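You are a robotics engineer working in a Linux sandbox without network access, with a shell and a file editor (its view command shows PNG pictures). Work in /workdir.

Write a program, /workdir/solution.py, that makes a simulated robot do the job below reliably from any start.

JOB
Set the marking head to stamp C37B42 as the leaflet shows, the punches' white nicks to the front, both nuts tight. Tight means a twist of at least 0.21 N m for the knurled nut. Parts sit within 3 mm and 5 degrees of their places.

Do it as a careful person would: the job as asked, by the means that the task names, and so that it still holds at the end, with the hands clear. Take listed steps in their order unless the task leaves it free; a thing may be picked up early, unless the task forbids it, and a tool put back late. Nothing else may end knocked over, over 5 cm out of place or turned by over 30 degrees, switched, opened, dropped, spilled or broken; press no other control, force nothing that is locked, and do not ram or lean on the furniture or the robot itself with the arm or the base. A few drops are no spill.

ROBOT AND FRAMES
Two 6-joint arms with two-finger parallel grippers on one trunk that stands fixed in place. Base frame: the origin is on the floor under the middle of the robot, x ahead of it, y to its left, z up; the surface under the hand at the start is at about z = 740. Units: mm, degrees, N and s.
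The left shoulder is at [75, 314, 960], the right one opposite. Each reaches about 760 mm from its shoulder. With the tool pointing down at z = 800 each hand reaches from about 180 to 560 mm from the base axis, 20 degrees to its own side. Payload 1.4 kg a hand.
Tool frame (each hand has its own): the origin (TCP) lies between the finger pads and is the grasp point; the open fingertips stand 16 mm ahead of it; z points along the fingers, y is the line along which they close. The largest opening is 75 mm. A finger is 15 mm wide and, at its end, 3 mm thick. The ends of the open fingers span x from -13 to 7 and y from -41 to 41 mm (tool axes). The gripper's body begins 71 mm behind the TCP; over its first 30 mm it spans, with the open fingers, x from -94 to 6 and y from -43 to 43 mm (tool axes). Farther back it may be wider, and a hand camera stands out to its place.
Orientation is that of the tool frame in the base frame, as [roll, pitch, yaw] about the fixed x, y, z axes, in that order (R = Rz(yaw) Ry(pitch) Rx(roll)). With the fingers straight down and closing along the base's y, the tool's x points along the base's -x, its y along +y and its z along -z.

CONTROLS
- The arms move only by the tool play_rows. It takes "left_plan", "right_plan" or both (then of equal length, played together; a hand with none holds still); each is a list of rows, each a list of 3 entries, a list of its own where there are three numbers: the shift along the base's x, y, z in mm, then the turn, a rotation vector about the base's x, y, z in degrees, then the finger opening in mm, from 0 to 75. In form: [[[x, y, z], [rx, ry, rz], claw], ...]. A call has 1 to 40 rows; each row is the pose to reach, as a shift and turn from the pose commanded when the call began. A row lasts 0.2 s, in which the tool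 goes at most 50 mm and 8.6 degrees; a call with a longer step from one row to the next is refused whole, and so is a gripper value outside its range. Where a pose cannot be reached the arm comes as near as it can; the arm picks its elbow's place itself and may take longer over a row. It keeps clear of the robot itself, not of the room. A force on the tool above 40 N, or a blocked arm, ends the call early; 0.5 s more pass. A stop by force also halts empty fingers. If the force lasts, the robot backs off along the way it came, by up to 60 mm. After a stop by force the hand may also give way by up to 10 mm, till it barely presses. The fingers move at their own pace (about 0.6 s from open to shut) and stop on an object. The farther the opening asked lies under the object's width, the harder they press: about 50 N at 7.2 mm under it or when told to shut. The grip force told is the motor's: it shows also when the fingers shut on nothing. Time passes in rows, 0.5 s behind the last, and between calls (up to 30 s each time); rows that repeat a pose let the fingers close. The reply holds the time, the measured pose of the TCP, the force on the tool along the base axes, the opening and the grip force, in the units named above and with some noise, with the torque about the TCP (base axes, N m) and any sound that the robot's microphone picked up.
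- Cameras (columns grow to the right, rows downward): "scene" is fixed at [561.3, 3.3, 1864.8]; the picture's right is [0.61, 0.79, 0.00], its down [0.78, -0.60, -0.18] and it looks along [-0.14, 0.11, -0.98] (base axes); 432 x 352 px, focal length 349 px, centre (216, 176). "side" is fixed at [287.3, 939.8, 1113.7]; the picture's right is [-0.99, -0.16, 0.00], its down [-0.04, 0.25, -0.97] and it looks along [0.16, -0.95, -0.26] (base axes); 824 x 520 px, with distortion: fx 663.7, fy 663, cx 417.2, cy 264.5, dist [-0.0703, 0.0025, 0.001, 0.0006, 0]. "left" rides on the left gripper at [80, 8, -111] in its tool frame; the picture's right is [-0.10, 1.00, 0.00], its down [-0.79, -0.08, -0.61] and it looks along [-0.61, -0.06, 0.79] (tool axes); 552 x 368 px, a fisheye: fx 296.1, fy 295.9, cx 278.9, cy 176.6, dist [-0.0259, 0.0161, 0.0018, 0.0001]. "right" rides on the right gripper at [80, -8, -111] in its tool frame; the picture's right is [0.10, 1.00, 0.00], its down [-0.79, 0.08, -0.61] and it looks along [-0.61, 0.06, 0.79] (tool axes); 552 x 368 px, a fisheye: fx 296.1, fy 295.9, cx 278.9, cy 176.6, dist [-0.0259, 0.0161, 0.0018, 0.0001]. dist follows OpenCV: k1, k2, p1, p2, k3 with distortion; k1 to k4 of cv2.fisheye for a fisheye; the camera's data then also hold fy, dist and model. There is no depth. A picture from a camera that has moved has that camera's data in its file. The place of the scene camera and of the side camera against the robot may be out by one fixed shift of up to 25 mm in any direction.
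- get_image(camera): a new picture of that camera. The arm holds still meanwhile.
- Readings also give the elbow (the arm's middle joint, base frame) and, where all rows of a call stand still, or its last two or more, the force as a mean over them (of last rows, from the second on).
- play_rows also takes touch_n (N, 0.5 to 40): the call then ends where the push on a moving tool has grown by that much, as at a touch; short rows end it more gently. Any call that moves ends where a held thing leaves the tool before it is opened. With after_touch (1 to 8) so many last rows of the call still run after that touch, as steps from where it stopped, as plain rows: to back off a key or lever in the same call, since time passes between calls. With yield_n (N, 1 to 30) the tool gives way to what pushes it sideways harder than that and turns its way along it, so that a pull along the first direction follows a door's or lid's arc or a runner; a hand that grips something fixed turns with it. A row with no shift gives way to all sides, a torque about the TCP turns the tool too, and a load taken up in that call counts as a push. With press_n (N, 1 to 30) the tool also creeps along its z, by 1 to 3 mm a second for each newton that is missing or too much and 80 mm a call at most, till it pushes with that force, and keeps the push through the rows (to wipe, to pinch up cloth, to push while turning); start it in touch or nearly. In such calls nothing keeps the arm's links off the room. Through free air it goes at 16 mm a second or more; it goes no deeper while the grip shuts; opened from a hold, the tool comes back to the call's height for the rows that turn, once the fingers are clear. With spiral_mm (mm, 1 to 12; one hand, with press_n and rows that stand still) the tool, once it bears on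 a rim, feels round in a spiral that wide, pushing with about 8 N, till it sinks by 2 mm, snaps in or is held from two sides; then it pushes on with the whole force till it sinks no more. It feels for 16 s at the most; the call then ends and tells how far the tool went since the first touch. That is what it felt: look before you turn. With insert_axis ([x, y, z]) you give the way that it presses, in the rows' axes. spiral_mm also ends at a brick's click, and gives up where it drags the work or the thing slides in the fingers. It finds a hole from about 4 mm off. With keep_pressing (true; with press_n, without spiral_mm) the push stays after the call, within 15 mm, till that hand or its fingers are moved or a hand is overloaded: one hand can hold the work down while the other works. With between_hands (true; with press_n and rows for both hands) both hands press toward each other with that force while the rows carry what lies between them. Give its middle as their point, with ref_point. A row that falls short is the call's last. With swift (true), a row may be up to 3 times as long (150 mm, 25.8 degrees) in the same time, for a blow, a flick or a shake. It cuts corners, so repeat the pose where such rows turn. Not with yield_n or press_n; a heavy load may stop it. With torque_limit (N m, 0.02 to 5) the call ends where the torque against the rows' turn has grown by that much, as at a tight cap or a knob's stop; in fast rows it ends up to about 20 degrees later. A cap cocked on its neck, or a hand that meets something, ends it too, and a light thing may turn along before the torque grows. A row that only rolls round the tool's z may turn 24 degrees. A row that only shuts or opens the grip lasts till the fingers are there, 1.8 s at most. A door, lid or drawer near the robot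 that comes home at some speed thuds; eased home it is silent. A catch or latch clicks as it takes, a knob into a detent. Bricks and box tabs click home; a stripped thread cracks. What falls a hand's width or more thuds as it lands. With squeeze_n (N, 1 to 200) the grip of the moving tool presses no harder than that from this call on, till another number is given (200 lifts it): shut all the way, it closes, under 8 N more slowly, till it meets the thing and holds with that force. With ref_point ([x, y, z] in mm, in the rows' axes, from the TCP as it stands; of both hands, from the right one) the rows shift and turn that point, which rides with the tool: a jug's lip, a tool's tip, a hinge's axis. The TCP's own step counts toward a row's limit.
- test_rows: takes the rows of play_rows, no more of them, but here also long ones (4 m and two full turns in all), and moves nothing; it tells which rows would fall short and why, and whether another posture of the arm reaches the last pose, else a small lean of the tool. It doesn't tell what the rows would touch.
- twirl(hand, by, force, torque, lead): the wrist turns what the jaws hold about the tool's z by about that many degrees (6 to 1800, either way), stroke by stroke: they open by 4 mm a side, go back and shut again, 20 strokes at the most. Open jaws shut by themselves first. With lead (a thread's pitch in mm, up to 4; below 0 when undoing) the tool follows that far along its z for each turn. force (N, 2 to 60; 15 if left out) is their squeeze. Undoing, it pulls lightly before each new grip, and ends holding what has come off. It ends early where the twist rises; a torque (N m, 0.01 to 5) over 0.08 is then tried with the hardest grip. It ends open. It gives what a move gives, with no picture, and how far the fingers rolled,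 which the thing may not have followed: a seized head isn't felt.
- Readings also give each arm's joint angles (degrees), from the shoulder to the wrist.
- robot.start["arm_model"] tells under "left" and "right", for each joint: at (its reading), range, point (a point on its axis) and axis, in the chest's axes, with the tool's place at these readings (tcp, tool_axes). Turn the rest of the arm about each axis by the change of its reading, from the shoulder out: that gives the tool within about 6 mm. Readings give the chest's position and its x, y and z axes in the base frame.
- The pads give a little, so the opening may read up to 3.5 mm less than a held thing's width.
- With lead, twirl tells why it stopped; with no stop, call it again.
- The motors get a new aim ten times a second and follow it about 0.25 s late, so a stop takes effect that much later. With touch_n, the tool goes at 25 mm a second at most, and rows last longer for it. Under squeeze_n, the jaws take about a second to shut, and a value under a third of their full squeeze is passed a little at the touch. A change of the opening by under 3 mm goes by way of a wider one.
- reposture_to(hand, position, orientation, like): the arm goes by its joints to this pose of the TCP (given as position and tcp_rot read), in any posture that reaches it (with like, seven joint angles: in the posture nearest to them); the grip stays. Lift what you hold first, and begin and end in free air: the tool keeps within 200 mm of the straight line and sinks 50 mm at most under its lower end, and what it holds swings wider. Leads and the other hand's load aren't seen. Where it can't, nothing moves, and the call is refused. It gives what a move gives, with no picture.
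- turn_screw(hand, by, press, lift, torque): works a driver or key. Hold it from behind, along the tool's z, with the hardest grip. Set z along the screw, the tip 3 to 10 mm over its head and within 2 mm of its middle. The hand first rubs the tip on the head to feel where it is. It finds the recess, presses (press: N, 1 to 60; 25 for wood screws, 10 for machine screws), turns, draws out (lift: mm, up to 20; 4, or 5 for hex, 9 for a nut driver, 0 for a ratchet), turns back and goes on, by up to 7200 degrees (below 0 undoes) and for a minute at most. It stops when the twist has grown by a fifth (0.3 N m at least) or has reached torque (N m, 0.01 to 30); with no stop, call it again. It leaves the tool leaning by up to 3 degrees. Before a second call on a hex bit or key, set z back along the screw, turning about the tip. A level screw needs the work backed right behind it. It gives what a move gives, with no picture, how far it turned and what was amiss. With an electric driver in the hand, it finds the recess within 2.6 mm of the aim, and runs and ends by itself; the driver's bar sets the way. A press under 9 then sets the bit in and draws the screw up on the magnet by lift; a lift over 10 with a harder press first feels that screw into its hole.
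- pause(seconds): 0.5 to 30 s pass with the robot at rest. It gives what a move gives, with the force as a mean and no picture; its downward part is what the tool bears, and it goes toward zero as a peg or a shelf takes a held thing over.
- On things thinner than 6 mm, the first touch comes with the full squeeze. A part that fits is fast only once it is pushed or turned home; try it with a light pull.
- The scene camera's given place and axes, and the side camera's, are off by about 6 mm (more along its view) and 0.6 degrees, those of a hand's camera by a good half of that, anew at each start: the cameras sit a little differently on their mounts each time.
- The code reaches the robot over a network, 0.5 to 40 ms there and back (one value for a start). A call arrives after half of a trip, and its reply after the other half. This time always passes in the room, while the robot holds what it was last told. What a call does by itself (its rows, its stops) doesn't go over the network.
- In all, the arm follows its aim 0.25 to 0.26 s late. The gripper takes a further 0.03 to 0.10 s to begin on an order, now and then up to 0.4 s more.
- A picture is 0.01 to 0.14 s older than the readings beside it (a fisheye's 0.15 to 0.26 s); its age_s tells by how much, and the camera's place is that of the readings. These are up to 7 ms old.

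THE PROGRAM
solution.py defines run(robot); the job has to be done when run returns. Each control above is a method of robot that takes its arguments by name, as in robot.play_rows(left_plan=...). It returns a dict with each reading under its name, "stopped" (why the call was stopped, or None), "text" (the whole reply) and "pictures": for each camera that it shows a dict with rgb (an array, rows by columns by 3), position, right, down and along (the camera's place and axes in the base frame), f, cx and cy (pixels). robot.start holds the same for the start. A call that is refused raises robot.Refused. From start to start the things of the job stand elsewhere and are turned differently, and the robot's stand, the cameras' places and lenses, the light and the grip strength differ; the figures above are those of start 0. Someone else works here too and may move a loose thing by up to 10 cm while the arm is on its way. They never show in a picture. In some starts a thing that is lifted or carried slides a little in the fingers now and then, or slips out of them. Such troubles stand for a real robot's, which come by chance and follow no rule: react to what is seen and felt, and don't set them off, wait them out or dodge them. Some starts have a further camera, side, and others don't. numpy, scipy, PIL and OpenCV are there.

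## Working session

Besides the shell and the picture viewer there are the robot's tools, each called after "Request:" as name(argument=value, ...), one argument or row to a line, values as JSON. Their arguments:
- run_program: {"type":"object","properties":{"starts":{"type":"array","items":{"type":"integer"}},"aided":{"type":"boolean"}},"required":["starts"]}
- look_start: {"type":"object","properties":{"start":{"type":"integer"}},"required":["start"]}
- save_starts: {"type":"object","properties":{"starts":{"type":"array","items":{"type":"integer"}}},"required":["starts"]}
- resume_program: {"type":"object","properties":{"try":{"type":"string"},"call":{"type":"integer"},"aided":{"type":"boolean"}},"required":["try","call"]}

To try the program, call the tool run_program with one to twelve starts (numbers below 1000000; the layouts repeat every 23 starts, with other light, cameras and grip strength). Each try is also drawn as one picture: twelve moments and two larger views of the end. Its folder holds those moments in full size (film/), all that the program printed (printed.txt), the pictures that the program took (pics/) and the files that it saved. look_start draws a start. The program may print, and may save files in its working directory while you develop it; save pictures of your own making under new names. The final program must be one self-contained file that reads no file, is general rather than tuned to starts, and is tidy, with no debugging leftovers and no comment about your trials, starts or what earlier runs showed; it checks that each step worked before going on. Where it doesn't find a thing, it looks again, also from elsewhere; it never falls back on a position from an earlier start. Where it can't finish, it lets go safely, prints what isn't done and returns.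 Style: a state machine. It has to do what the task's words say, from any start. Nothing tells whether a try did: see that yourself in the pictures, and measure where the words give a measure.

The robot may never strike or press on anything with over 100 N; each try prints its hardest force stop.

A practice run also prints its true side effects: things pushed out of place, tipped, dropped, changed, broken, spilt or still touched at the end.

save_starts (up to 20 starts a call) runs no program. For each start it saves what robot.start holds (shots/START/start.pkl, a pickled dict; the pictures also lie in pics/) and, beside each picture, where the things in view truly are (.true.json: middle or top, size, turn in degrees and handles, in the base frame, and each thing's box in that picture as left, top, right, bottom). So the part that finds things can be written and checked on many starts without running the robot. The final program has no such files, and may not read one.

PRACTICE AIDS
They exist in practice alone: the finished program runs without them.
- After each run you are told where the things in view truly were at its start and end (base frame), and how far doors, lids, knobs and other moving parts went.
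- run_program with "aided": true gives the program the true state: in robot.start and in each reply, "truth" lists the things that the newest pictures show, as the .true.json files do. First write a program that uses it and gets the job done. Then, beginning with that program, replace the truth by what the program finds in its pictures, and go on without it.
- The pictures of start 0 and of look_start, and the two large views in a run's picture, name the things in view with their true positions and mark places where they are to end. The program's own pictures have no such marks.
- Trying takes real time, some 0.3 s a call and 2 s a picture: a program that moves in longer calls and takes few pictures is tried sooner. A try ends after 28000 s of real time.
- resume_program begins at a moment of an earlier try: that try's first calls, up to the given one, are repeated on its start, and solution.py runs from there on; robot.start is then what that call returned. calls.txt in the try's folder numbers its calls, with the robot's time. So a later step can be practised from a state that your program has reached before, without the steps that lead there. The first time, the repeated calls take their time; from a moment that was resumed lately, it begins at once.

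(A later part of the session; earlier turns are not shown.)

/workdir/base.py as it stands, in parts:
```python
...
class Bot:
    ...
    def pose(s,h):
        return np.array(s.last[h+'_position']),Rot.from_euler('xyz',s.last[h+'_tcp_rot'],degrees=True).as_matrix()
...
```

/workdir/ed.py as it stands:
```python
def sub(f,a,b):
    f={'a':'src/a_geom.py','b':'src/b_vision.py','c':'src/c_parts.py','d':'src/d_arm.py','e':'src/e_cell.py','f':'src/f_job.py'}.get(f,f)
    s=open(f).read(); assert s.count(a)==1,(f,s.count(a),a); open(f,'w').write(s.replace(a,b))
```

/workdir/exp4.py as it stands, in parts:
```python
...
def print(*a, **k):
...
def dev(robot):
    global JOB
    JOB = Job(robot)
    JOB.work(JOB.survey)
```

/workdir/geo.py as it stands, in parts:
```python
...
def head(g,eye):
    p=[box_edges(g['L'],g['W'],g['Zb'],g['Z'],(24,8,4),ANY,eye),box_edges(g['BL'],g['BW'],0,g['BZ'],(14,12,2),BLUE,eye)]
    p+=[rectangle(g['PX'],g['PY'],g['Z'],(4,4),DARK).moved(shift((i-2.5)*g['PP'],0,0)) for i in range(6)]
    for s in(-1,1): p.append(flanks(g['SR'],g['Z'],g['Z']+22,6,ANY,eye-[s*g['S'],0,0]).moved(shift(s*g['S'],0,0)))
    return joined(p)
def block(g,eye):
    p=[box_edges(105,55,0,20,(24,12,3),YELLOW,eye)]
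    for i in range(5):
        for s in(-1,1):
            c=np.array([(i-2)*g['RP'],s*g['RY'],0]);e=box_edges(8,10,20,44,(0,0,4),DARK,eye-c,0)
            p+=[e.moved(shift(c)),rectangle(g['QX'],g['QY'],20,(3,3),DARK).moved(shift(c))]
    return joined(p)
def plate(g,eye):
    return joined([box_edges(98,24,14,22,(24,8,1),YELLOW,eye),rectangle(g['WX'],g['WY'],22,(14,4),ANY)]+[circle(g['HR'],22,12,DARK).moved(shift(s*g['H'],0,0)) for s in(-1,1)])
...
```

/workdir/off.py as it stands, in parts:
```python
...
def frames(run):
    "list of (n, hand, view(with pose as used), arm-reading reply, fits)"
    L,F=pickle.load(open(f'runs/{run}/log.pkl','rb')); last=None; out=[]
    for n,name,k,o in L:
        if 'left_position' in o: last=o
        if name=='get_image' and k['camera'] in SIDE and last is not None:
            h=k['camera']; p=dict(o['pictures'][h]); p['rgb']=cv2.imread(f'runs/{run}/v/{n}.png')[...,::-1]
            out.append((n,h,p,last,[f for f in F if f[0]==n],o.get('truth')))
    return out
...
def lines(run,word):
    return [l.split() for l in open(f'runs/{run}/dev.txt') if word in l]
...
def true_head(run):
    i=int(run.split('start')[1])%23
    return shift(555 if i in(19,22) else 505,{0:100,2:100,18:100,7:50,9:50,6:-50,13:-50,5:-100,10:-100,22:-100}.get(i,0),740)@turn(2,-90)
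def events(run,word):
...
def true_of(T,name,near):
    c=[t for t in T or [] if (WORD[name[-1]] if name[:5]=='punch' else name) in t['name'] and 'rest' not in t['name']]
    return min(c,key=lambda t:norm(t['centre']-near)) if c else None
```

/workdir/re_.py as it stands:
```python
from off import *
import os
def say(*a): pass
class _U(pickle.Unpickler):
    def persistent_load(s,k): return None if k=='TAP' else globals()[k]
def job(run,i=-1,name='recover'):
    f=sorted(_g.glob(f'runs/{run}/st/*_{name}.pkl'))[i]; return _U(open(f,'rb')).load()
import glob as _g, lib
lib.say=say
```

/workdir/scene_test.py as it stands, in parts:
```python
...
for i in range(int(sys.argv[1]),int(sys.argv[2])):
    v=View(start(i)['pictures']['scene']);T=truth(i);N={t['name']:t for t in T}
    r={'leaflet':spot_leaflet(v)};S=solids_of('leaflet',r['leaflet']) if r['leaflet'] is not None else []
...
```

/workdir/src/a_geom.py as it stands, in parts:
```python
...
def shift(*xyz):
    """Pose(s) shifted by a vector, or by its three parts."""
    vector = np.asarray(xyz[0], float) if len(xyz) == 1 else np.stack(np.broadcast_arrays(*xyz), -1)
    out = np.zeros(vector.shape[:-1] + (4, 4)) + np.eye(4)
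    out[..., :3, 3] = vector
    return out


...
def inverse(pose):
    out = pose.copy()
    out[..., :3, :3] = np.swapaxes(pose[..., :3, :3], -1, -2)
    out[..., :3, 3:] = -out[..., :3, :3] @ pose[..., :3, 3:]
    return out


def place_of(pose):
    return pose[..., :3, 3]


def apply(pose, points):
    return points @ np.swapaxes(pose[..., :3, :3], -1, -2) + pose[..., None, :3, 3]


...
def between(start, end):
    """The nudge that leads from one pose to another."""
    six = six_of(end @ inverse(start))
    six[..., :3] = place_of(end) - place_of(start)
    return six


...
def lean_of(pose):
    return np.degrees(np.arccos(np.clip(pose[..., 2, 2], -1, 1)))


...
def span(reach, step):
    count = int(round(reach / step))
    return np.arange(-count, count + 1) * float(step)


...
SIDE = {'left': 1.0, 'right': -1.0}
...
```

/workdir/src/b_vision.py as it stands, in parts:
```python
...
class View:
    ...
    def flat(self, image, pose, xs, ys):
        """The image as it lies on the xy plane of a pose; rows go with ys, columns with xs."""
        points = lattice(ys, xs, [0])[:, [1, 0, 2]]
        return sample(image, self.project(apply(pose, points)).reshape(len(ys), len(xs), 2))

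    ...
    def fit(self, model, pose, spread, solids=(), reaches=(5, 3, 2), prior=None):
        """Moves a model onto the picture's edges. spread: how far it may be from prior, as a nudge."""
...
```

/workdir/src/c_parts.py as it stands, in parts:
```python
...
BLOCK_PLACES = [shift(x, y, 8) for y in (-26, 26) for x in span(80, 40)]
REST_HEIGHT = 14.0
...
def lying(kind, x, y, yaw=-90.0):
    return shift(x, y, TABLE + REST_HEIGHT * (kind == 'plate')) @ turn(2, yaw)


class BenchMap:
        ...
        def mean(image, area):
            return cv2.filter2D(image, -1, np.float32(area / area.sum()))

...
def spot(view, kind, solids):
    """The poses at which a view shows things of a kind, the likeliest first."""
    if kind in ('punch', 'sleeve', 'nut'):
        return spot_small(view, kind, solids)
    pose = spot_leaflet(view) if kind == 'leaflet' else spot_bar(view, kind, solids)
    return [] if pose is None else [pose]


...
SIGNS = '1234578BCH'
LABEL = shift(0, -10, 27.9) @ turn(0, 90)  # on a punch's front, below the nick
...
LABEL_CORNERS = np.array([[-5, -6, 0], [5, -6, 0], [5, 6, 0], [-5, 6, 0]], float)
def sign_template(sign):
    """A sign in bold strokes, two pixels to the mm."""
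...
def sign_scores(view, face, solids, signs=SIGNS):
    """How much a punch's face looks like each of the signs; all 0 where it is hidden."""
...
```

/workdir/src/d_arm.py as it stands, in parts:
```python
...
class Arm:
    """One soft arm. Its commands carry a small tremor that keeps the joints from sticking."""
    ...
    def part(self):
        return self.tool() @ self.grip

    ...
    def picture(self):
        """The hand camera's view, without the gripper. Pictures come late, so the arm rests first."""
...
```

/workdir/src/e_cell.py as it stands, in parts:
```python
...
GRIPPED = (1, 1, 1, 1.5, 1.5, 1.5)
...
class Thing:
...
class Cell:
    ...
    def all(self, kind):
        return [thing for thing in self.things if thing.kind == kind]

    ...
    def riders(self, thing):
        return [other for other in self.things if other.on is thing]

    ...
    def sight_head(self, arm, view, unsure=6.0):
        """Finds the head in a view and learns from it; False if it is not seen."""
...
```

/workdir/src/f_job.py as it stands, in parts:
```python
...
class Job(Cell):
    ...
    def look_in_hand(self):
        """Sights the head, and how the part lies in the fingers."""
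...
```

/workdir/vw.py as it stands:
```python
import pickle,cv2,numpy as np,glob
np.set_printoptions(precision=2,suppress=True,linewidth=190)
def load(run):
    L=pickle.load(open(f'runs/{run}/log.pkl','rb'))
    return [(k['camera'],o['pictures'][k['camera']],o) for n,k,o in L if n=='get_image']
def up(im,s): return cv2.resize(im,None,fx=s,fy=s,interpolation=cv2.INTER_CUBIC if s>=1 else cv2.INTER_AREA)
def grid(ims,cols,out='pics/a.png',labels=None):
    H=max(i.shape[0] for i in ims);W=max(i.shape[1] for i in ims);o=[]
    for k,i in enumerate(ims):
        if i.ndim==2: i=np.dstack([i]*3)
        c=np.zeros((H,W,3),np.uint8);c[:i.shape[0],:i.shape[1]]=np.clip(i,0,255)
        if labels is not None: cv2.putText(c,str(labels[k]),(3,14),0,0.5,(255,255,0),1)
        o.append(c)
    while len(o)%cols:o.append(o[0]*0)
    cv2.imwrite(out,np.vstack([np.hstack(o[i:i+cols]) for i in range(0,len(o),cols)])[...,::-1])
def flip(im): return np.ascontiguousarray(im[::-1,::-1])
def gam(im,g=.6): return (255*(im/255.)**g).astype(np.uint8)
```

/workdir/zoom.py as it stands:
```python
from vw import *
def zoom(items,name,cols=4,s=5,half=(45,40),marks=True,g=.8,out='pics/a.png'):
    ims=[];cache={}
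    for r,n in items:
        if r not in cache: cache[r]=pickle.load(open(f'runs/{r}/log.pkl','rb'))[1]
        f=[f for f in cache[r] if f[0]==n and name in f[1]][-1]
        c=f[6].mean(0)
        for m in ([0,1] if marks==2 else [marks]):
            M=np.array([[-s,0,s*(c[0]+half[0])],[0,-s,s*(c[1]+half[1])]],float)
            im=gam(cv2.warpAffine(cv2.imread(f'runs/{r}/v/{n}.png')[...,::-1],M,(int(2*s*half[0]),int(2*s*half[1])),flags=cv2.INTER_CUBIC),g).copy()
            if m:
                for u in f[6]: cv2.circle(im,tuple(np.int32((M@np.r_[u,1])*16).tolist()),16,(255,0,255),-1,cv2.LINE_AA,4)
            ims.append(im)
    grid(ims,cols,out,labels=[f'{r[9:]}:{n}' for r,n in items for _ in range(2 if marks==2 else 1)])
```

```bash
cd /workdir; grep -v locate runs/020_start21/dev.txt | head -24 | cut -c1-170; echo; grep -v locate runs/020_start20/dev.txt | head -24| cut -c1-170; grep -A12 CRASH runs/020_start1[269]/dev.txt | grep -v '\^' | cut -c1-170| tail -14
```

```text
13 17s head 1 [1.0 230] [511.3 -0.64 739.2 -0.01 0 -92.3]
17 22s head 2 [0.94 239] [510.9 -0.24 737.9 0.19 -0.02 -91.3]
22 35s head 1 [0.99 230] [505.8 6.0 737.8 0.08 -0.15 -90.8]
27 43s head 2 [0.9 232] [504.3 8.8 738.5 0.08 -0.99 -89.0]
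39 60s read 78BCH12345 0 0
43 64s read 78BCH12345 0.91 0.57
43 64s plan punch C left direct lean 33.0 0 merit 0.99 0.92 [458.2 241.8 747.2] -3 0
52 76s take [0.97 125] [458.8 241.8 749.1] error [-0.25 -0.01 -0.91 -0.19 0.01 -0.2] gap 15.4
57 87s SLID? 0.41 0.5 0.88 [1.4 -0.23 -6.4 -0.56 15.6 -0.21]
57 87s look [1.0 219] part 0.79 34 [0.22 1.3 -6.5 -15.6 -0.34 -0.12] rel [-1.3 -0.88 39.8 0.37 -0.11 -0.4]
61 93s look [0.98 221] part 0.67 36 [-0.02 0 0.02 -0 -0.01 -0.01] rel [-0.33 0.14 28.2 0.17 -0.1 -0.2]
62 97s feel 0 [-1.9 -3.1 16.3 -0.57 0.46 0.03] depth 3.7
66 102s look [0.99 219] part 0.67 36 [-0.02 -0.01 0 -0 -0.01 -0.01] rel [-0.81 -0.47 26.6 0.01 0.08 0.05]
67 106s feel 0 [-1.3 -3.2 16.3 -0.65 0.38 -0.26] depth 3.7
72 113s look [0.99 221] part 0.64 36 [0.01 -0 0.01 0 -0 0] rel [0.1 1.1 27.8 0.24 -0.04 -0.06]
73 117s feel 0 [-1.2 -2.4 15.9 -0.59 0.33 -0.25] depth 4.1
77 122s look [0.98 218] part 0.67 36 [0.01 -0.01 -0.01 0.01 -0.01 0] rel [-0.45 -1.4 25.8 -0.39 0.28 0.07]
78 126s feel 0 [-0.77 -2.6 15.9 -0.5 0.28 -0.29] depth 4.1
83 133s stands punch C [0.09]
88 146s stands punch C [0]
92 153s stands punch C [0.29]
96 158s stands punch C [0.24]
96 158s PRINT Setback: the punch C is not in its place.
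96 158s TRUTH [[[520.0 -49.0 816.0] -90.0 90]]

13 16s head 1 [0.99 258] [486.0 3.7 737.9 0.03 -0.01 -91.3]
17 23s head 2 [0.88 170] [485.5 6.6 737.2 -0.21 0.12 -87.9]
22 36s head 1 [0.99 258] [493.0 -2.7 738.0 -0.01 0.12 -89.3]
27 45s head 2 [0.86 204] [494.7 -4.3 737.5 -0.27 0.34 -90.6]
70 107s read 78BCH12345 0.69 0.38
70 107s plan punch C left direct lean 36.0 0 merit 0.97 0.92 [378.0 236.1 746.1] -25 0
81 123s take [0.98 125] [378.4 234.5 748.6] error [-0.23 0.13 0.17 0.1 0.12 -0.04] gap 15.0
86 134s SLID? 0.49 0.5 0.55 [7.9 -0.04 -3.5 0.56 -9.1 -0.12]
86 134s look [1.0 199] part 0.97 34 [0.03 0.05 0.13 -0.02 0.02 0] rel [1.1 0.32 37.5 -0.55 0.13 -0.56]
89 137s SLID? 0.47 0.47 0.76 [0.68 -0.17 -4.3 0.22 10.7 -0.17]
89 137s look [1.0 214] part 0.56 34 [0.18 0.71 -4.3 -10.7 0.16 -0.2] rel [-1.4 -0.68 25.1 -0.22 0.18 -0.05]
90 142s feel 0 [-0.43 1.2 16.3 0.25 0.11 0.14] depth 3.7
95 148s stands punch C [0.19]
100 162s stands punch C [0]
104 168s stands punch C [0.23]
108 173s stands punch C [0.27]
108 173s PRINT Setback: the punch C is not in its place.
108 173s TRUTH [[[501.0 -49.0 823.0] -90.0 12]]
112 181s rummage punch C False 0.67 54 [491.5 -39.8 820.9] 87.0 -0.93
116 188s rummage punch C False 0.7 54 [479.9 -51.5 826.3] 68.7 88.8
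121 196s rummage punch C False 0.67 51 [491.4 -82.0 820.9] 82.6 51.6
127 209s rummage punch C False 0.34 29 [316.5 -620.0 761.0] 3.0 150.0
131 215s rummage punch C False 0.1 52 [266.6 -610.5 761.7] 0.22 148.5
135 222s rummage punch C False 0.51 41 [375.7 -535.2 761.4] 5.4 12.5
runs/020_start16/dev.txt-256 443s real 435 cpu 22 pics 55
--
runs/020_start19/dev.txt:359 650s CRASH   File "solution.py", line 1542, in keep_eye_on
runs/020_start19/dev.txt-    if not self.locate(arm, arm.picture(), part, unsure):
runs/020_start19/dev.txt-  File "solution.py", line 1214, in locate
runs/020_start19/dev.txt-    fit = view.search(model, thing.pose, nudges, LEVEL, others)
runs/020_start19/dev.txt-  File "solution.py", line 1872, in search2
runs/020_start19/dev.txt-    self.busy = 1; f = _search(self, model, pose, nudges, spread, solids, *a, **k); self.busy = 0; _note(self, model, f, solids); return f
runs/020_start19/dev.txt-  File "solution.py", line 428, in search
runs/020_start19/dev.txt-    marks = self.project(apply(poses, edges.points[::len(edges) // 5]))
runs/020_start19/dev.txt-ValueError: slice step cannot be zero
runs/020_start19/dev.txt-
runs/020_start19/dev.txt:359 650s PRINT CRASH
runs/020_start19/dev.txt-359 650s real 634 cpu 23 pics 85
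```

```bash
cd /workdir && sed -n 5,16p runs/020_start20/dev.txt | cut -c1-150; python - <<'E'
from zoom import *
zoom([('020_start21',57),('020_start20',86),('020_start20',89),('020_start5',[int(l.split()[0]) for l in open('runs/020_start5/dev.txt') if ' look ' in l][0])],'punch',marks=2,s=4,cols=4)
E
```

```text
31 52s locate block 30 0.7 184 [0.72 -2.3 -3.1 -0.25 -0.24 -0.33]
35 57s locate block 30 0.62 202 [0.48 -2.6 -2.4 0.04 -0.11 -0.1]
41 67s locate block 30 0.65 188 [0.8 -2.9 -3.2 -0.26 -0.29 -0.39]
45 72s locate block 30 0.66 202 [0.56 -2.3 -2.7 0.01 -0.07 -0.14]
52 83s locate block 30 0.69 186 [-1.2 3.5 -1.6 -0.08 -0.11 0.05]
56 88s locate block 30 0.62 197 [-1.0 3.0 -1.7 0.03 -0.07 0.1]
66 102s locate block 30 0.7 183 [-0.72 -0.59 -1.5 -0.17 -0.22 -0.14]
70 107s locate block 20 0.97 150 [-0.21 -0.5 1.3 0.01 0.05 0.2]
70 107s read 78BCH12345 0.69 0.38
70 107s plan punch C left direct lean 36.0 0 merit 0.97 0.92 [378.0 236.1 746.1] -25 0
74 112s locate block 18 0.97 127 [-0.66 -0.64 0.71 0.05 0.1 -0.01]
80 121s locate block 5 0.98 125 [0.3 -0.48 0.63 -0 0.01 0.05]
```

View /workdir/pics/a.png

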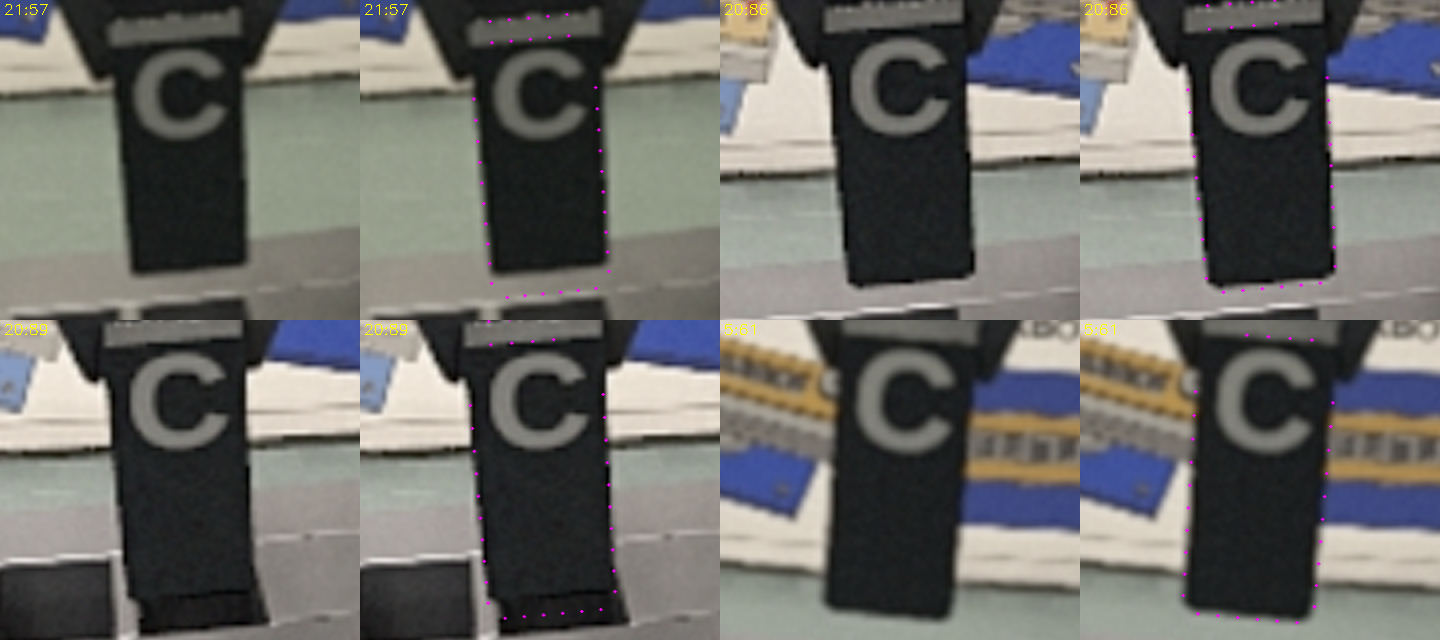

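```bash
cd /workdir && grep -h "left the tool\|slipped\|missed\|stopped" runs/020_start*/dev.txt -H | cut -c1-160; echo; grep -v "locate\| look \|feel\|twist" runs/020_start22/dev.txt | cut -c1-150 | awk '!/stands nut/ || NR%6==0' | sed -n 5,90p
```

```text
runs/020_start17/dev.txt:350 578s PRINT Setback: the left arm stopped: stopped in row 2 (left hand): the force on the tool passed its limit at 40 N (the reading
runs/020_start23/dev.txt:173 275s PRINT Setback: the fingers missed the punch 7.

81 130s read 78BCH12345 0 0
85 135s read 78BCH12345 0.81 0.52
85 135s plan punch C right direct lean 33.0 0 merit 0.98 0.97 [514.7 70.1 745.4] 27 0
96 158s take [0.95 123] [518.0 72.3 746.9] error [1.1 -0.05 0.02 -0.08 0.29 0.02] gap 15.1
101 168s SLID? 0.94 0.5 0.5 [3.7 -0.33 -1.9 -0.87 1.4 -1.7]
104 172s SLID? 0.94 0.47 0.84 [-5.2 -0.24 -3.1 -0.21 14.7 0.19]
110 183s stands punch C [0.96]
110 183s plan punch 3 right direct lean 48.0 0 merit 0.98 0.97 [546.3 131.4 746.9] 27 0
122 203s take [0.95 121] [547.2 135.0 747.9] error [-1.5 -0.3 -0.54 0.09 -0.09 -0.01] gap 15.1
127 214s SLID? 0.47 0.49 0.5 [3.4 -0.17 -2.7 -0.83 9.7 -2.2]
130 217s SLID? 0.47 0.49 0.49 [2.1 0.02 -2.4 -0.82 9.9 -2.0]
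137 235s stands punch 3 [0.74]
137 235s plan punch 7 right direct lean 45.0 0 merit 0.96 0.96 [464.9 183.4 747.9] 27 0
146 250s take [0.99 148] [465.5 184.0 748.9] error [0.04 -0.28 0.46 0.02 -0 0] gap 15.1
151 260s SLID? 0.49 0.5 0.79 [4.5 -0.45 1.0 0.05 -13.7 -0.55]
159 277s SLID? 0.78 0.46 0.81 [-2.5 0.21 -4.9 -0.37 14.8 -1.3]
188 342s SLID? 0.42 0.43 0.7 [2.6 0.22 0.22 0.29 -4.0 0.2]
191 354s PRINT Setback: the punch 7 does not go in.
191 354s TRUTH [[[560.0 -109.0 823.0] -89.0 17]]
192 358s aside [359.9 0.26 739.7] tilt 0.71 yaw -90.2 tool lean 27.0 12.8
202 388s flips [0.19 0 0 0.25]
202 388s rummage punch 7 True 0.94 54 [355.7 -2.6 760.1] 4.3 -90.7
202 388s plan punch 7 right direct lean 21.0 0 merit 0.91 0.66 [355.7 -2.6 738.6] -1 0
212 408s take [1.0 49] [359.8 4.7 741.9] error [-0.27 0.18 -0.79 0.17 -0.02 0.98] gap 15.3
226 432s stands punch 7 [0.98]
226 432s plan punch B right direct lean 36.0 0 merit 0.92 0.96 [501.1 112.4 748.9] 26 0
237 450s take [0.94 151] [501.6 112.3 748.8] error [-0.39 -1.2 -0.73 0.08 0.06 0.04] gap 15.3
242 459s SLID? 0.4 0.5 0.58 [10.6 -0.61 -4.7 -1.1 -8.3 -2.5]
246 465s SLID? 0.91 0.49 0.67 [5.5 -0.24 -0.97 -0.3 -12.1 -1.2]
252 476s stands punch B [0.88]
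252 476s plan punch 4 right direct lean 45.0 0 merit 0.91 0.95 [566.1 99.9 748.8] 27 0
261 490s take [0.98 131] [565.1 99.8 748.0] error [1.5 0.65 0.32 -0.03 0.08 0.11] gap 15.1
266 499s SLID? 0.5 0.5 0.58 [1.9 0.41 -6.8 0.45 9.1 -2.3]
269 503s SLID? 0.5 0.5 0.67 [10.1 0.13 -3.1 -0.37 -9.0 -2.1]
276 520s stands punch 4 [0.7]
276 520s plan punch 2 left direct lean 45.0 0 merit 0.92 0.94 [529.1 171.3 748.0] 27 0
286 539s take [0.94 165] [523.0 169.5 748.9] error [-0.85 -1.6 -0.41 0.07 -0.2 -0.06] gap 15.1
291 549s SLID? 0.47 0.5 0.49 [3.4 -0.34 -3.8 0.88 14.7 2.2]
295 555s SLID? 0.49 0.49 0.46 [0.64 0.02 -0.51 0.22 1.9 0.28]
302 572s stands punch 2 [0.91]
307 583s plan sleeve right direct lean 18.0 0 merit 0.94 0.99 [326.2 -356.6 739.9] -40 10
316 596s take [1.0 82] [326.2 -357.7 742.3] error [-0.77 0.04 -0.07 -0.06 -0.13 0.12] gap 20.5
330 623s stands sleeve 0.86 72 0.32 0.49
334 630s plan sleeve right direct lean 33.0 0 merit 0.99 0.94 [528.9 -244.7 737.4] 10 0
346 651s take [0.99 82] [530.3 -242.6 740.1] error [0.07 1.2 0.17 -0.1 -0.05 -0.16] gap 20.8
365 688s stands sleeve 0.91 73 0.06 0.12
365 688s plan plate right direct lean 45.0 0 merit 0.97 0.98 [673.8 -287.7 750.4] 12 0
380 712s take [0.81 162] [671.0 -287.6 751.8] error [1.4 1.5 0.1 -0.21 0.39 0.09] gap 38.7
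396 744s stands plate 0.92 168 0.26 0.64
400 752s plan nut right direct lean 18.0 0 merit 0.95 0.93 [554.0 -504.3 739.7] -20 40
409 765s take [0.91 86] [551.6 -503.9 740.2] error [0.25 0.27 -1.2 -0.07 0 0.05] gap 28.9
420 790s pull 6.0 7.2
424 795s screw right 18.0 85.0 -60.0
436 822s stands nut 0.86 83 7.7 0.42
478 916s stands nut 0.87 84 4.3 0.4
524 1014s stands nut 0.91 83 1.4 0.35
551 1052s plan nut right direct lean 30.0 0 merit 1 0.69 [486.6 -301.9 740.4] 0 60
560 1067s take [0.76 93] [484.9 -302.5 743.0] error [-0.49 0.36 -1 0.15 -0.03 0.07] gap 26.8
572 1098s pull 7.7 9.0
576 1103s stands nut 0.85 87 7.8 0.37
576 1103s screw right 39.0 85.0 -25.0
580 1112s NOHEAD 0.71 35 0.37
588 1128s NOHEAD 0.66 41 7.7
597 1145s NOHEAD 0.56 32 9.2
604 1158s NOHEAD 0.82 17 0.41
611 1172s NOHEAD 0.81 16 0.58
618 1185s NOHEAD 0.81 16 0.16
626 1201s NOHEAD 0.81 16 0.58
635 1218s NOHEAD 0.79 14 0.41
642 1231s NOHEAD 0.88 17 0.19
650 1246s NOHEAD 0.83 18 0.4
659 1264s NOHEAD 0.86 14 0.18
668 1281s NOHEAD 0.85 20 0.26
675 1295s NOHEAD 0.88 17 0.41
683 1310s NOHEAD 0.94 17 0.16
690 1324s NOHEAD 0.88 16 0.43
697 1337s NOHEAD 0.82 17 0.44
704 1350s NOHEAD 0.63 27 0.29
711 1364s NOHEAD 0.88 16 0.28
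722 1381s NOHEAD 0.94 16 0.29
736 1401s NOHEAD 0.89 18 0.22
744 1416s PRINT The head is set to C37B42, and both nuts are tight.
744 1416s real 1262 cpu 46 pics 132
```

```bash
cd /workdir && python - <<'E'
from ed import sub
sub('c',"LABEL_CORNERS = np.array([[-5, -6, 0], [5, -6, 0], [5, 6, 0], [-5, 6, 0]], float)","LABEL_MARKS = np.array([[-3, -5, 0], [3, -5, 0], [0, 5, 0]], float)")
sub('c',"apply(face, LABEL_CORNERS)","apply(face, LABEL_MARKS)")
sub('b',"edges.points[::len(edges) // 5]","edges.points[::len(edges) // 6 + 1]")
sub('e','''    def solids(self, *but):''','''    def add(self, kind, pose):
        """Notes a thing, with what goes with it."""
        thing = Thing(kind, pose)
        self.things.append(thing)
        if kind == 'block':
            self.things += [Thing('punch', pose @ place, on=thing) for place in BLOCK_PLACES]
        if kind == 'plate':
            self.things.append(Thing('rest', pose @ shift(0, 0, -REST_HEIGHT), on=thing))
        return thing

    def solids(self, *but):''')
sub('e','''        thing = known[0] if known else Thing(name, lying(name, 0, 0))
        self.things = [other for other in self.things if other not in known] + [thing]
''','''        thing = known[0] if known else self.add(name, lying(name, 0, 0))
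        self.things = [other for other in self.things if other not in known[1:]]
''')
sub('f','''                    self.things += [Thing(kind, pose) for pose in spot(view, kind, self.solids())[:2]]
''','''                    for pose in spot(view, kind, self.solids())[:2]:
                        self.add(kind, pose)
''')
sub('f','''        self.things += [Thing('rest', plate.pose @ shift(0, 0, -REST_HEIGHT), on=plate) for plate in self.all('plate')]
''','')
sub('f','''        self.things = [thing for thing in self.things if thing.kind != 'punch']
        punches = [Thing('punch', block.pose @ place, on=block) for place in BLOCK_PLACES]
        self.things += punches
''','''        punches = self.riders(block)
''')
E
cat > rp.py <<'E'
"replay: real Arm.picture on logged pictures"
from re_ import *
import functools
lib.FITS=[[0]*7]; lib._note=lambda *a:None
@functools.cache
def logof(run): return pickle.load(open(f'runs/{run}/log.pkl','rb'))
class Rep:
    def __init__(s,run,n): s.run,s.n=run,n; s.L={l[0]:l for l in logof(run)[0]}
    def pause(s,seconds): return s.L[s.n-1][3]
    def get_image(s,camera):
        o=s.L[s.n][3];p=dict(o['pictures'][camera]);p['rgb']=cv2.imread(f'runs/{s.run}/v/{s.n}.png')[...,::-1];return {'pictures':{camera:p}}
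def state(run,n,name='*'):
    f=[f for f in sorted(_g.glob(f'runs/{run}/st/*_{name}.pkl')) if int(os.path.basename(f)[:4])<n][-1]
    return _U(open(f,'rb')).load()
def pic(j,run,n):
    r=Rep(run,n);arm=j.arms[list(SIDE).index(r.L[n][2]['camera'])];arm.robot=r;return arm,arm.picture(),r.L[n][3].get('truth')
import glob as _g
from re_ import _U
E
cat > t.py <<'E'
from rp import *
import sys
G=lib.__dict__
for run in sys.argv[1:]:
    out=[]
    lib.say=lambda *a: out.append(a)
    ev=events(run,'look');br=sorted(int(os.path.basename(f)[:4]) for f in glob.glob(f'runs/{run}/st/*_bring.pkl'));tk={e[0] for e in events(run,'take')}
    for b in br:
        if b-1 not in tk: continue
        j=state(run,b+1,'bring')
        if j.part.kind!='punch': continue
        for n,name,lean,l in [e for e in ev if b<e[0]<b+25][:3]:
            j.arm.robot=Rep(run,n);out.clear();g=j.arm.grip.copy()
            try: j.look_in_hand()
            except Trouble as e: print(e);break
            a,v,T=pic(j,run,n)
            sc=sign_scores(v,a.part()@LABEL,(),name[-1])[0]
            s=[o for o in out if o[0]=='SLID?']
            if s or sc<.8: print(run,n,name,lean,round(sc,2),[(np.array(o[1:4]),o[4]) for o in s],between(g,j.arm.grip).round(1))
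E
(python t.py 020_start{3,5,10,12,16,17} > /tmp/a1 & python t.py 020_start{18,19,20,21,22,23} > /tmp/a2; wait); cat /tmp/a1 /tmp/a2 | cut -c1-200
```

```text
020_start3 81 punch 3 33.0 0.76 [] [-0.1  0.2 -0.1 -0.   0.1 -0. ]
020_start3 85 punch 3 33.0 0.76 [] [-0.   0.1 -0.  -0.1  0.  -0. ]
020_start10 404 punch 3 57.0 0.76 [] [-0.   0.2 -0.   0.   0.   0.1]
020_start10 407 punch 3 57.0 0.76 [] [-0.   0.1  0.   0.   0.   0.1]
020_start10 456 punch 7 15.0 0.93 [(array([0.71, 0.94, 0.92]), array([ 3.01, -0.08, -3.13, -2.34, -1.  , -1.54]))] [-2.1 -0.1  3.8  2.6 -1.   0.9]
020_start10 459 punch 7 15.0 0.93 [(array([0.82, 0.96, 0.94]), array([-1.  ,  0.05, -1.95,  0.2 ,  3.62, -0.84]))] [ 0.  0. -0.  0. -0.  0.]
020_start10 526 punch 4 39.0 0.74 [] [-0.1  0.  -0.   0.   0.  -0. ]
020_start10 529 punch 4 39.0 0.74 [] [-0.1 -0.  -0.   0.   0.  -0. ]
020_start10 533 punch 4 39.0 0.73 [] [ 0. -0.  0.  0. -0. -0.]
020_start10 596 punch 4 15.0 0.66 [(array([0.55, 0.84, 0.82]), array([ 0.34,  0.32, -2.79,  0.19, -0.44, -1.5 ]))] [ 0.4  0.3  2.8  0.2 -0.4  1.5]
020_start10 599 punch 4 15.0 0.66 [] [ 0. -0. -0. -0. -0.  0.]
020_start12 88 punch 3 30.0 0.77 [] [-0.  0. -0.  0. -0. -0.]
020_start12 91 punch 3 30.0 0.77 [] [-0.  0. -0.  0. -0. -0.]
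020_start12 111 punch 7 27.0 0.94 [(array([0.76, 0.98, 0.87]), array([ 2.92,  0.03, -5.85,  0.33,  3.89, -0.15]))] [ 0.1  0.2  0.   0.  -0.   0. ]
020_start12 114 punch 7 27.0 0.94 [(array([0.76, 0.89, 0.85]), array([-0.97,  0.07, -2.59,  0.27,  1.85, -0.33]))] [ 0.  0. -0. -0. -0.  0.]
020_start16 82 punch 3 30.0 0.79 [] [ 0.  -0.1  0.  -0.  -0.1 -0. ]
020_start16 87 punch 3 30.0 0.79 [] [ 0.1  0.   0.   0.  -0.1 -0. ]
020_start16 115 punch 3 18.0 0.74 [(array([0.48, 0.89, 0.87]), array([ 2.86,  0.19, -6.49, -1.02,  0.76, -1.44]))] [-0.8  0.1  7.1  1.4  0.8  1.1]
020_start16 118 punch 3 18.0 0.74 [] [-0. -0. -0.  0.  0.  0.]
020_start16 139 punch 7 27.0 0.94 [(array([0.77, 0.97, 0.94]), array([ 5.73,  0.12, -8.28,  1.54,  4.85,  2.31]))] [ 0.   0.1  0.  -0.1 -0.   0. ]
020_start16 143 punch 7 27.0 0.93 [(array([0.78, 0.98, 0.97]), array([ 5.81, -0.13, -6.51,  1.11,  4.63,  2.08]))] [-0.8 -0.   8.7 -2.2  4.6 -1.1]
020_start16 188 punch 4 21.0 0.71 [(array([0.73, 0.85, 0.83]), array([ 3.02, -0.66, -1.27, -0.48, -1.14,  1.34]))] [-0.1 -0.3 -0.1 -0.   0.1 -0. ]
020_start16 191 punch 4 21.0 0.71 [] [-0.  -0.2 -0.  -0.   0.  -0. ]
020_start17 142 punch 3 33.0 0.77 [] [-0.1 -0.   0.  -0.  -0.   0. ]
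020_start17 145 punch 3 33.0 0.78 [] [ 0. -0.  0. -0. -0. -0.]
020_start18 83 punch C 18.0 0.99 [(array([0.84, 0.94, 0.88]), array([  5.29,   0.49, -10.34,   2.87,   9.64,   2.73]))] [ 0.   0.   0.  -0.  -0.1  0. ]
020_start18 111 punch 3 21.0 0.77 [] [-0.  0.  0.  0. -0.  0.]
020_start18 114 punch 3 21.0 0.76 [] [ 0. -0.  0.  0.  0. -0.]
020_start19 113 punch 3 42.0 0.76 [] [-0.1 -0.1 -0.  -0.  -0.  -0. ]
020_start19 117 punch 3 42.0 0.76 [] [-0. -0. -0.  0. -0. -0.]
020_start19 121 punch 3 42.0 0.75 [] [-0.  0.  0.  0. -0. -0.]
020_start19 259 punch 4 33.0 0.68 [] [ 0.  -0.1  0.  -0.  -0.1 -0. ]
020_start19 262 punch 4 33.0 0.68 [] [ 0.  -0.   0.   0.  -0.1 -0. ]
020_start19 301 punch 4 33.0 0.78 [(array([0.71, 0.74, 0.74]), array([ 12.37,  -0.17,  -0.07,   0.8 , -10.86,   0.14]))] [ 0.   0.1  0.   0.  -0.  -0. ]
020_start19 304 punch 4 33.0 0.79 [] [ 0.  0.  0.  0. -0.  0.]
020_start22 127 punch 3 48.0 0.77 [] [-0.1 -0.3  0.  -0.  -0.   0.1]
020_start22 130 punch 3 48.0 0.77 [] [-0.  -0.1  0.   0.  -0.   0. ]
020_start22 266 punch 4 45.0 0.69 [] [-0.1 -0.  -0.  -0.   0.   0.1]
020_start22 269 punch 4 45.0 0.68 [] [-0.1 -0.   0.  -0.  -0.   0.1]
020_start23 114 punch 3 15.0 0.76 [] [-0.1  0.  -0.   0.1  0.1  0. ]
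020_start23 117 punch 3 15.0 0.76 [] [ 0. -0. -0. -0.  0. -0.]
```

```bash
cd /workdir && cat > t.py <<'E'
from rp import *
from zoom import zoom
for run,n in [('020_start12',111),('020_start12',114),('020_start12',88),('020_start16',139),('020_start16',143),('020_start16',188),('020_start18',83)]:
    j=state(run,n,'bring');a,v,T=pic(j,run,n);j.sight_head(a,v);p=a.part();t=true_of(T,j.part.name,place_of(p))
    W=true_head(run)@inverse(j.head.pose)
    near=v.fit(punch_model,p,GRIPPED,j.solids(),(4,3,2))
    print(run,n,j.part.name,'true tilt',t['tilt'],'assumed',place_of(W@p@shift(0,0,22))-t['centre'],lean_of(W@p).round(1),'near',place_of(W@near.pose@shift(0,0,22))-t['centre'],lean_of(W@near.pose).round(1))
E
python t.py; grep "take\|aside" runs/020_start1[26]/dev.txt | cut -c1-150 | head -12
cat > t2.py <<'E'
from rp import *
P={s:[] for s in SIGNS}
for run in [os.path.basename(d) for d in glob.glob('runs/020_*')]:
    n=[int(l[0]) for l in lines(run,' read ')][-1]
    j=state(run,n+1,'find');a,v,T=pic(j,run,n)
    for p in j.all('punch'):
        s=p.name[-1];im=v.flat(np.float32(v.rgb.min(2)),p.pose@LABEL,span(8,.5),-span(9,.5));t=sign_template(s)
        r=cv2.matchTemplate(im,t,cv2.TM_CCOEFF_NORMED);y,x=np.unravel_index(r.argmax(),r.shape)
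        im=v.flat(np.float32(v.rgb.min(2)),p.pose@LABEL@shift((x-(r.shape[1]-1)/2)/2,-(y-(r.shape[0]-1)/2)/2,0),span(7,.1),-span(7.5,.1))
        P[s].append((im-im.mean())/im.std())
M={s:np.mean(P[s],0) for s in SIGNS};pickle.dump(M,open('signs.pkl','wb'))
grid([(m-m.min())/np.ptp(m)*255 for m in M.values()]+[up(sign_template(s),5) for s in SIGNS],10)
E
python t2.py
```

```text
020_start12 111 punch 7 true tilt 1 assumed [ 0.69 -0.54  2.78] 0.2 near [-0.7  -0.28  1.89] 0.9
020_start12 114 punch 7 true tilt 1 assumed [ 0.84 -0.03  1.78] 0.4 near [-0.61  0.2   0.94] 0.8
020_start12 88 punch 3 true tilt 0 assumed [ 0.33 -0.4   0.76] 0.2 near [ 0.04 -0.33  1.53] 1.6
020_start16 139 punch 7 true tilt 2 assumed [ 1.06 -0.06  2.39] 0.4 near [-0.08  0.05  1.34] 1.0
020_start16 143 punch 7 true tilt 8 assumed [ 0.91 -0.19  2.63] 9.4 near [-0.22 -0.1   1.29] 9.7
020_start16 188 punch 4 true tilt 2 assumed [ 0.   -0.27 -0.04] 0.1 near [ 0.46 -0.53  0.57] 1.7
020_start18 83 punch C true tilt 4 assumed [ 1.21 -0.35 -0.14] 3.2 near [ 0.98 -0.3   0.46] 5.4
runs/020_start12/dev.txt:51 73s take [0.96 124] [398.7 191.9 748.2] error [0.14 -0.74 0.76 -0.01 0.06 0.03] gap 15.1
runs/020_start12/dev.txt:83 135s take [0.97 114] [459.3 219.3 746.9] error [-0.54 -0.1 0.09 -0.11 0.02 -0.24] gap 15.3
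runs/020_start12/dev.txt:106 174s take [0.97 143] [428.4 309.9 745.9] error [-0.08 0.18 0.19 -0.01 -0.02 -0.05] gap 15.2
runs/020_start12/dev.txt:129 213s take [0.97 152] [409.0 230.7 746.9] error [-1.5 -1.2 -0.09 0.25 -0.14 0.11] gap 15.3
runs/020_start16/dev.txt:51 74s take [0.87 125] [413.4 173.3 748.6] error [-0.48 -1.5 -0.56 0.12 -0.16 0.24] gap 15.4
runs/020_start16/dev.txt:77 118s take [0.96 119] [463.6 216.9 747.2] error [-1.3 -0.62 0.58 -0.01 -0.13 -0.16] gap 15.2
runs/020_start16/dev.txt:88 139s aside [330.1 -40.3 739.8] tilt 0.95 yaw -89.9 tool lean 18.0 12.7
runs/020_start16/dev.txt:110 184s take [0.98 49] [329.1 -36.7 741.2] error [-2.1 0.05 -0.21 0.11 -0.33 1.3] gap 15.4
runs/020_start16/dev.txt:134 225s take [0.91 145] [409.0 295.3 746.8] error [-0.23 0.16 -0.65 -0.19 0.08 -0.22] gap 15.4
runs/020_start16/dev.txt:158 265s take [0.99 151] [412.3 214.1 747.2] error [-0.52 -0.14 0.39 -0.17 -0.23 -0.1] gap 15.2
runs/020_start16/dev.txt:183 306s take [1.0 141] [465.7 176.5 746.2] error [0.16 -1.3 0.86 -0.05 0.09 -0.07] gap 15.4
runs/020_start16/dev.txt:206 344s take [0.94 165] [461.5 257.6 745.3] error [-0.64 -0.65 -0.27 -0.15 -0.06 -0.02] gap 15.4
```

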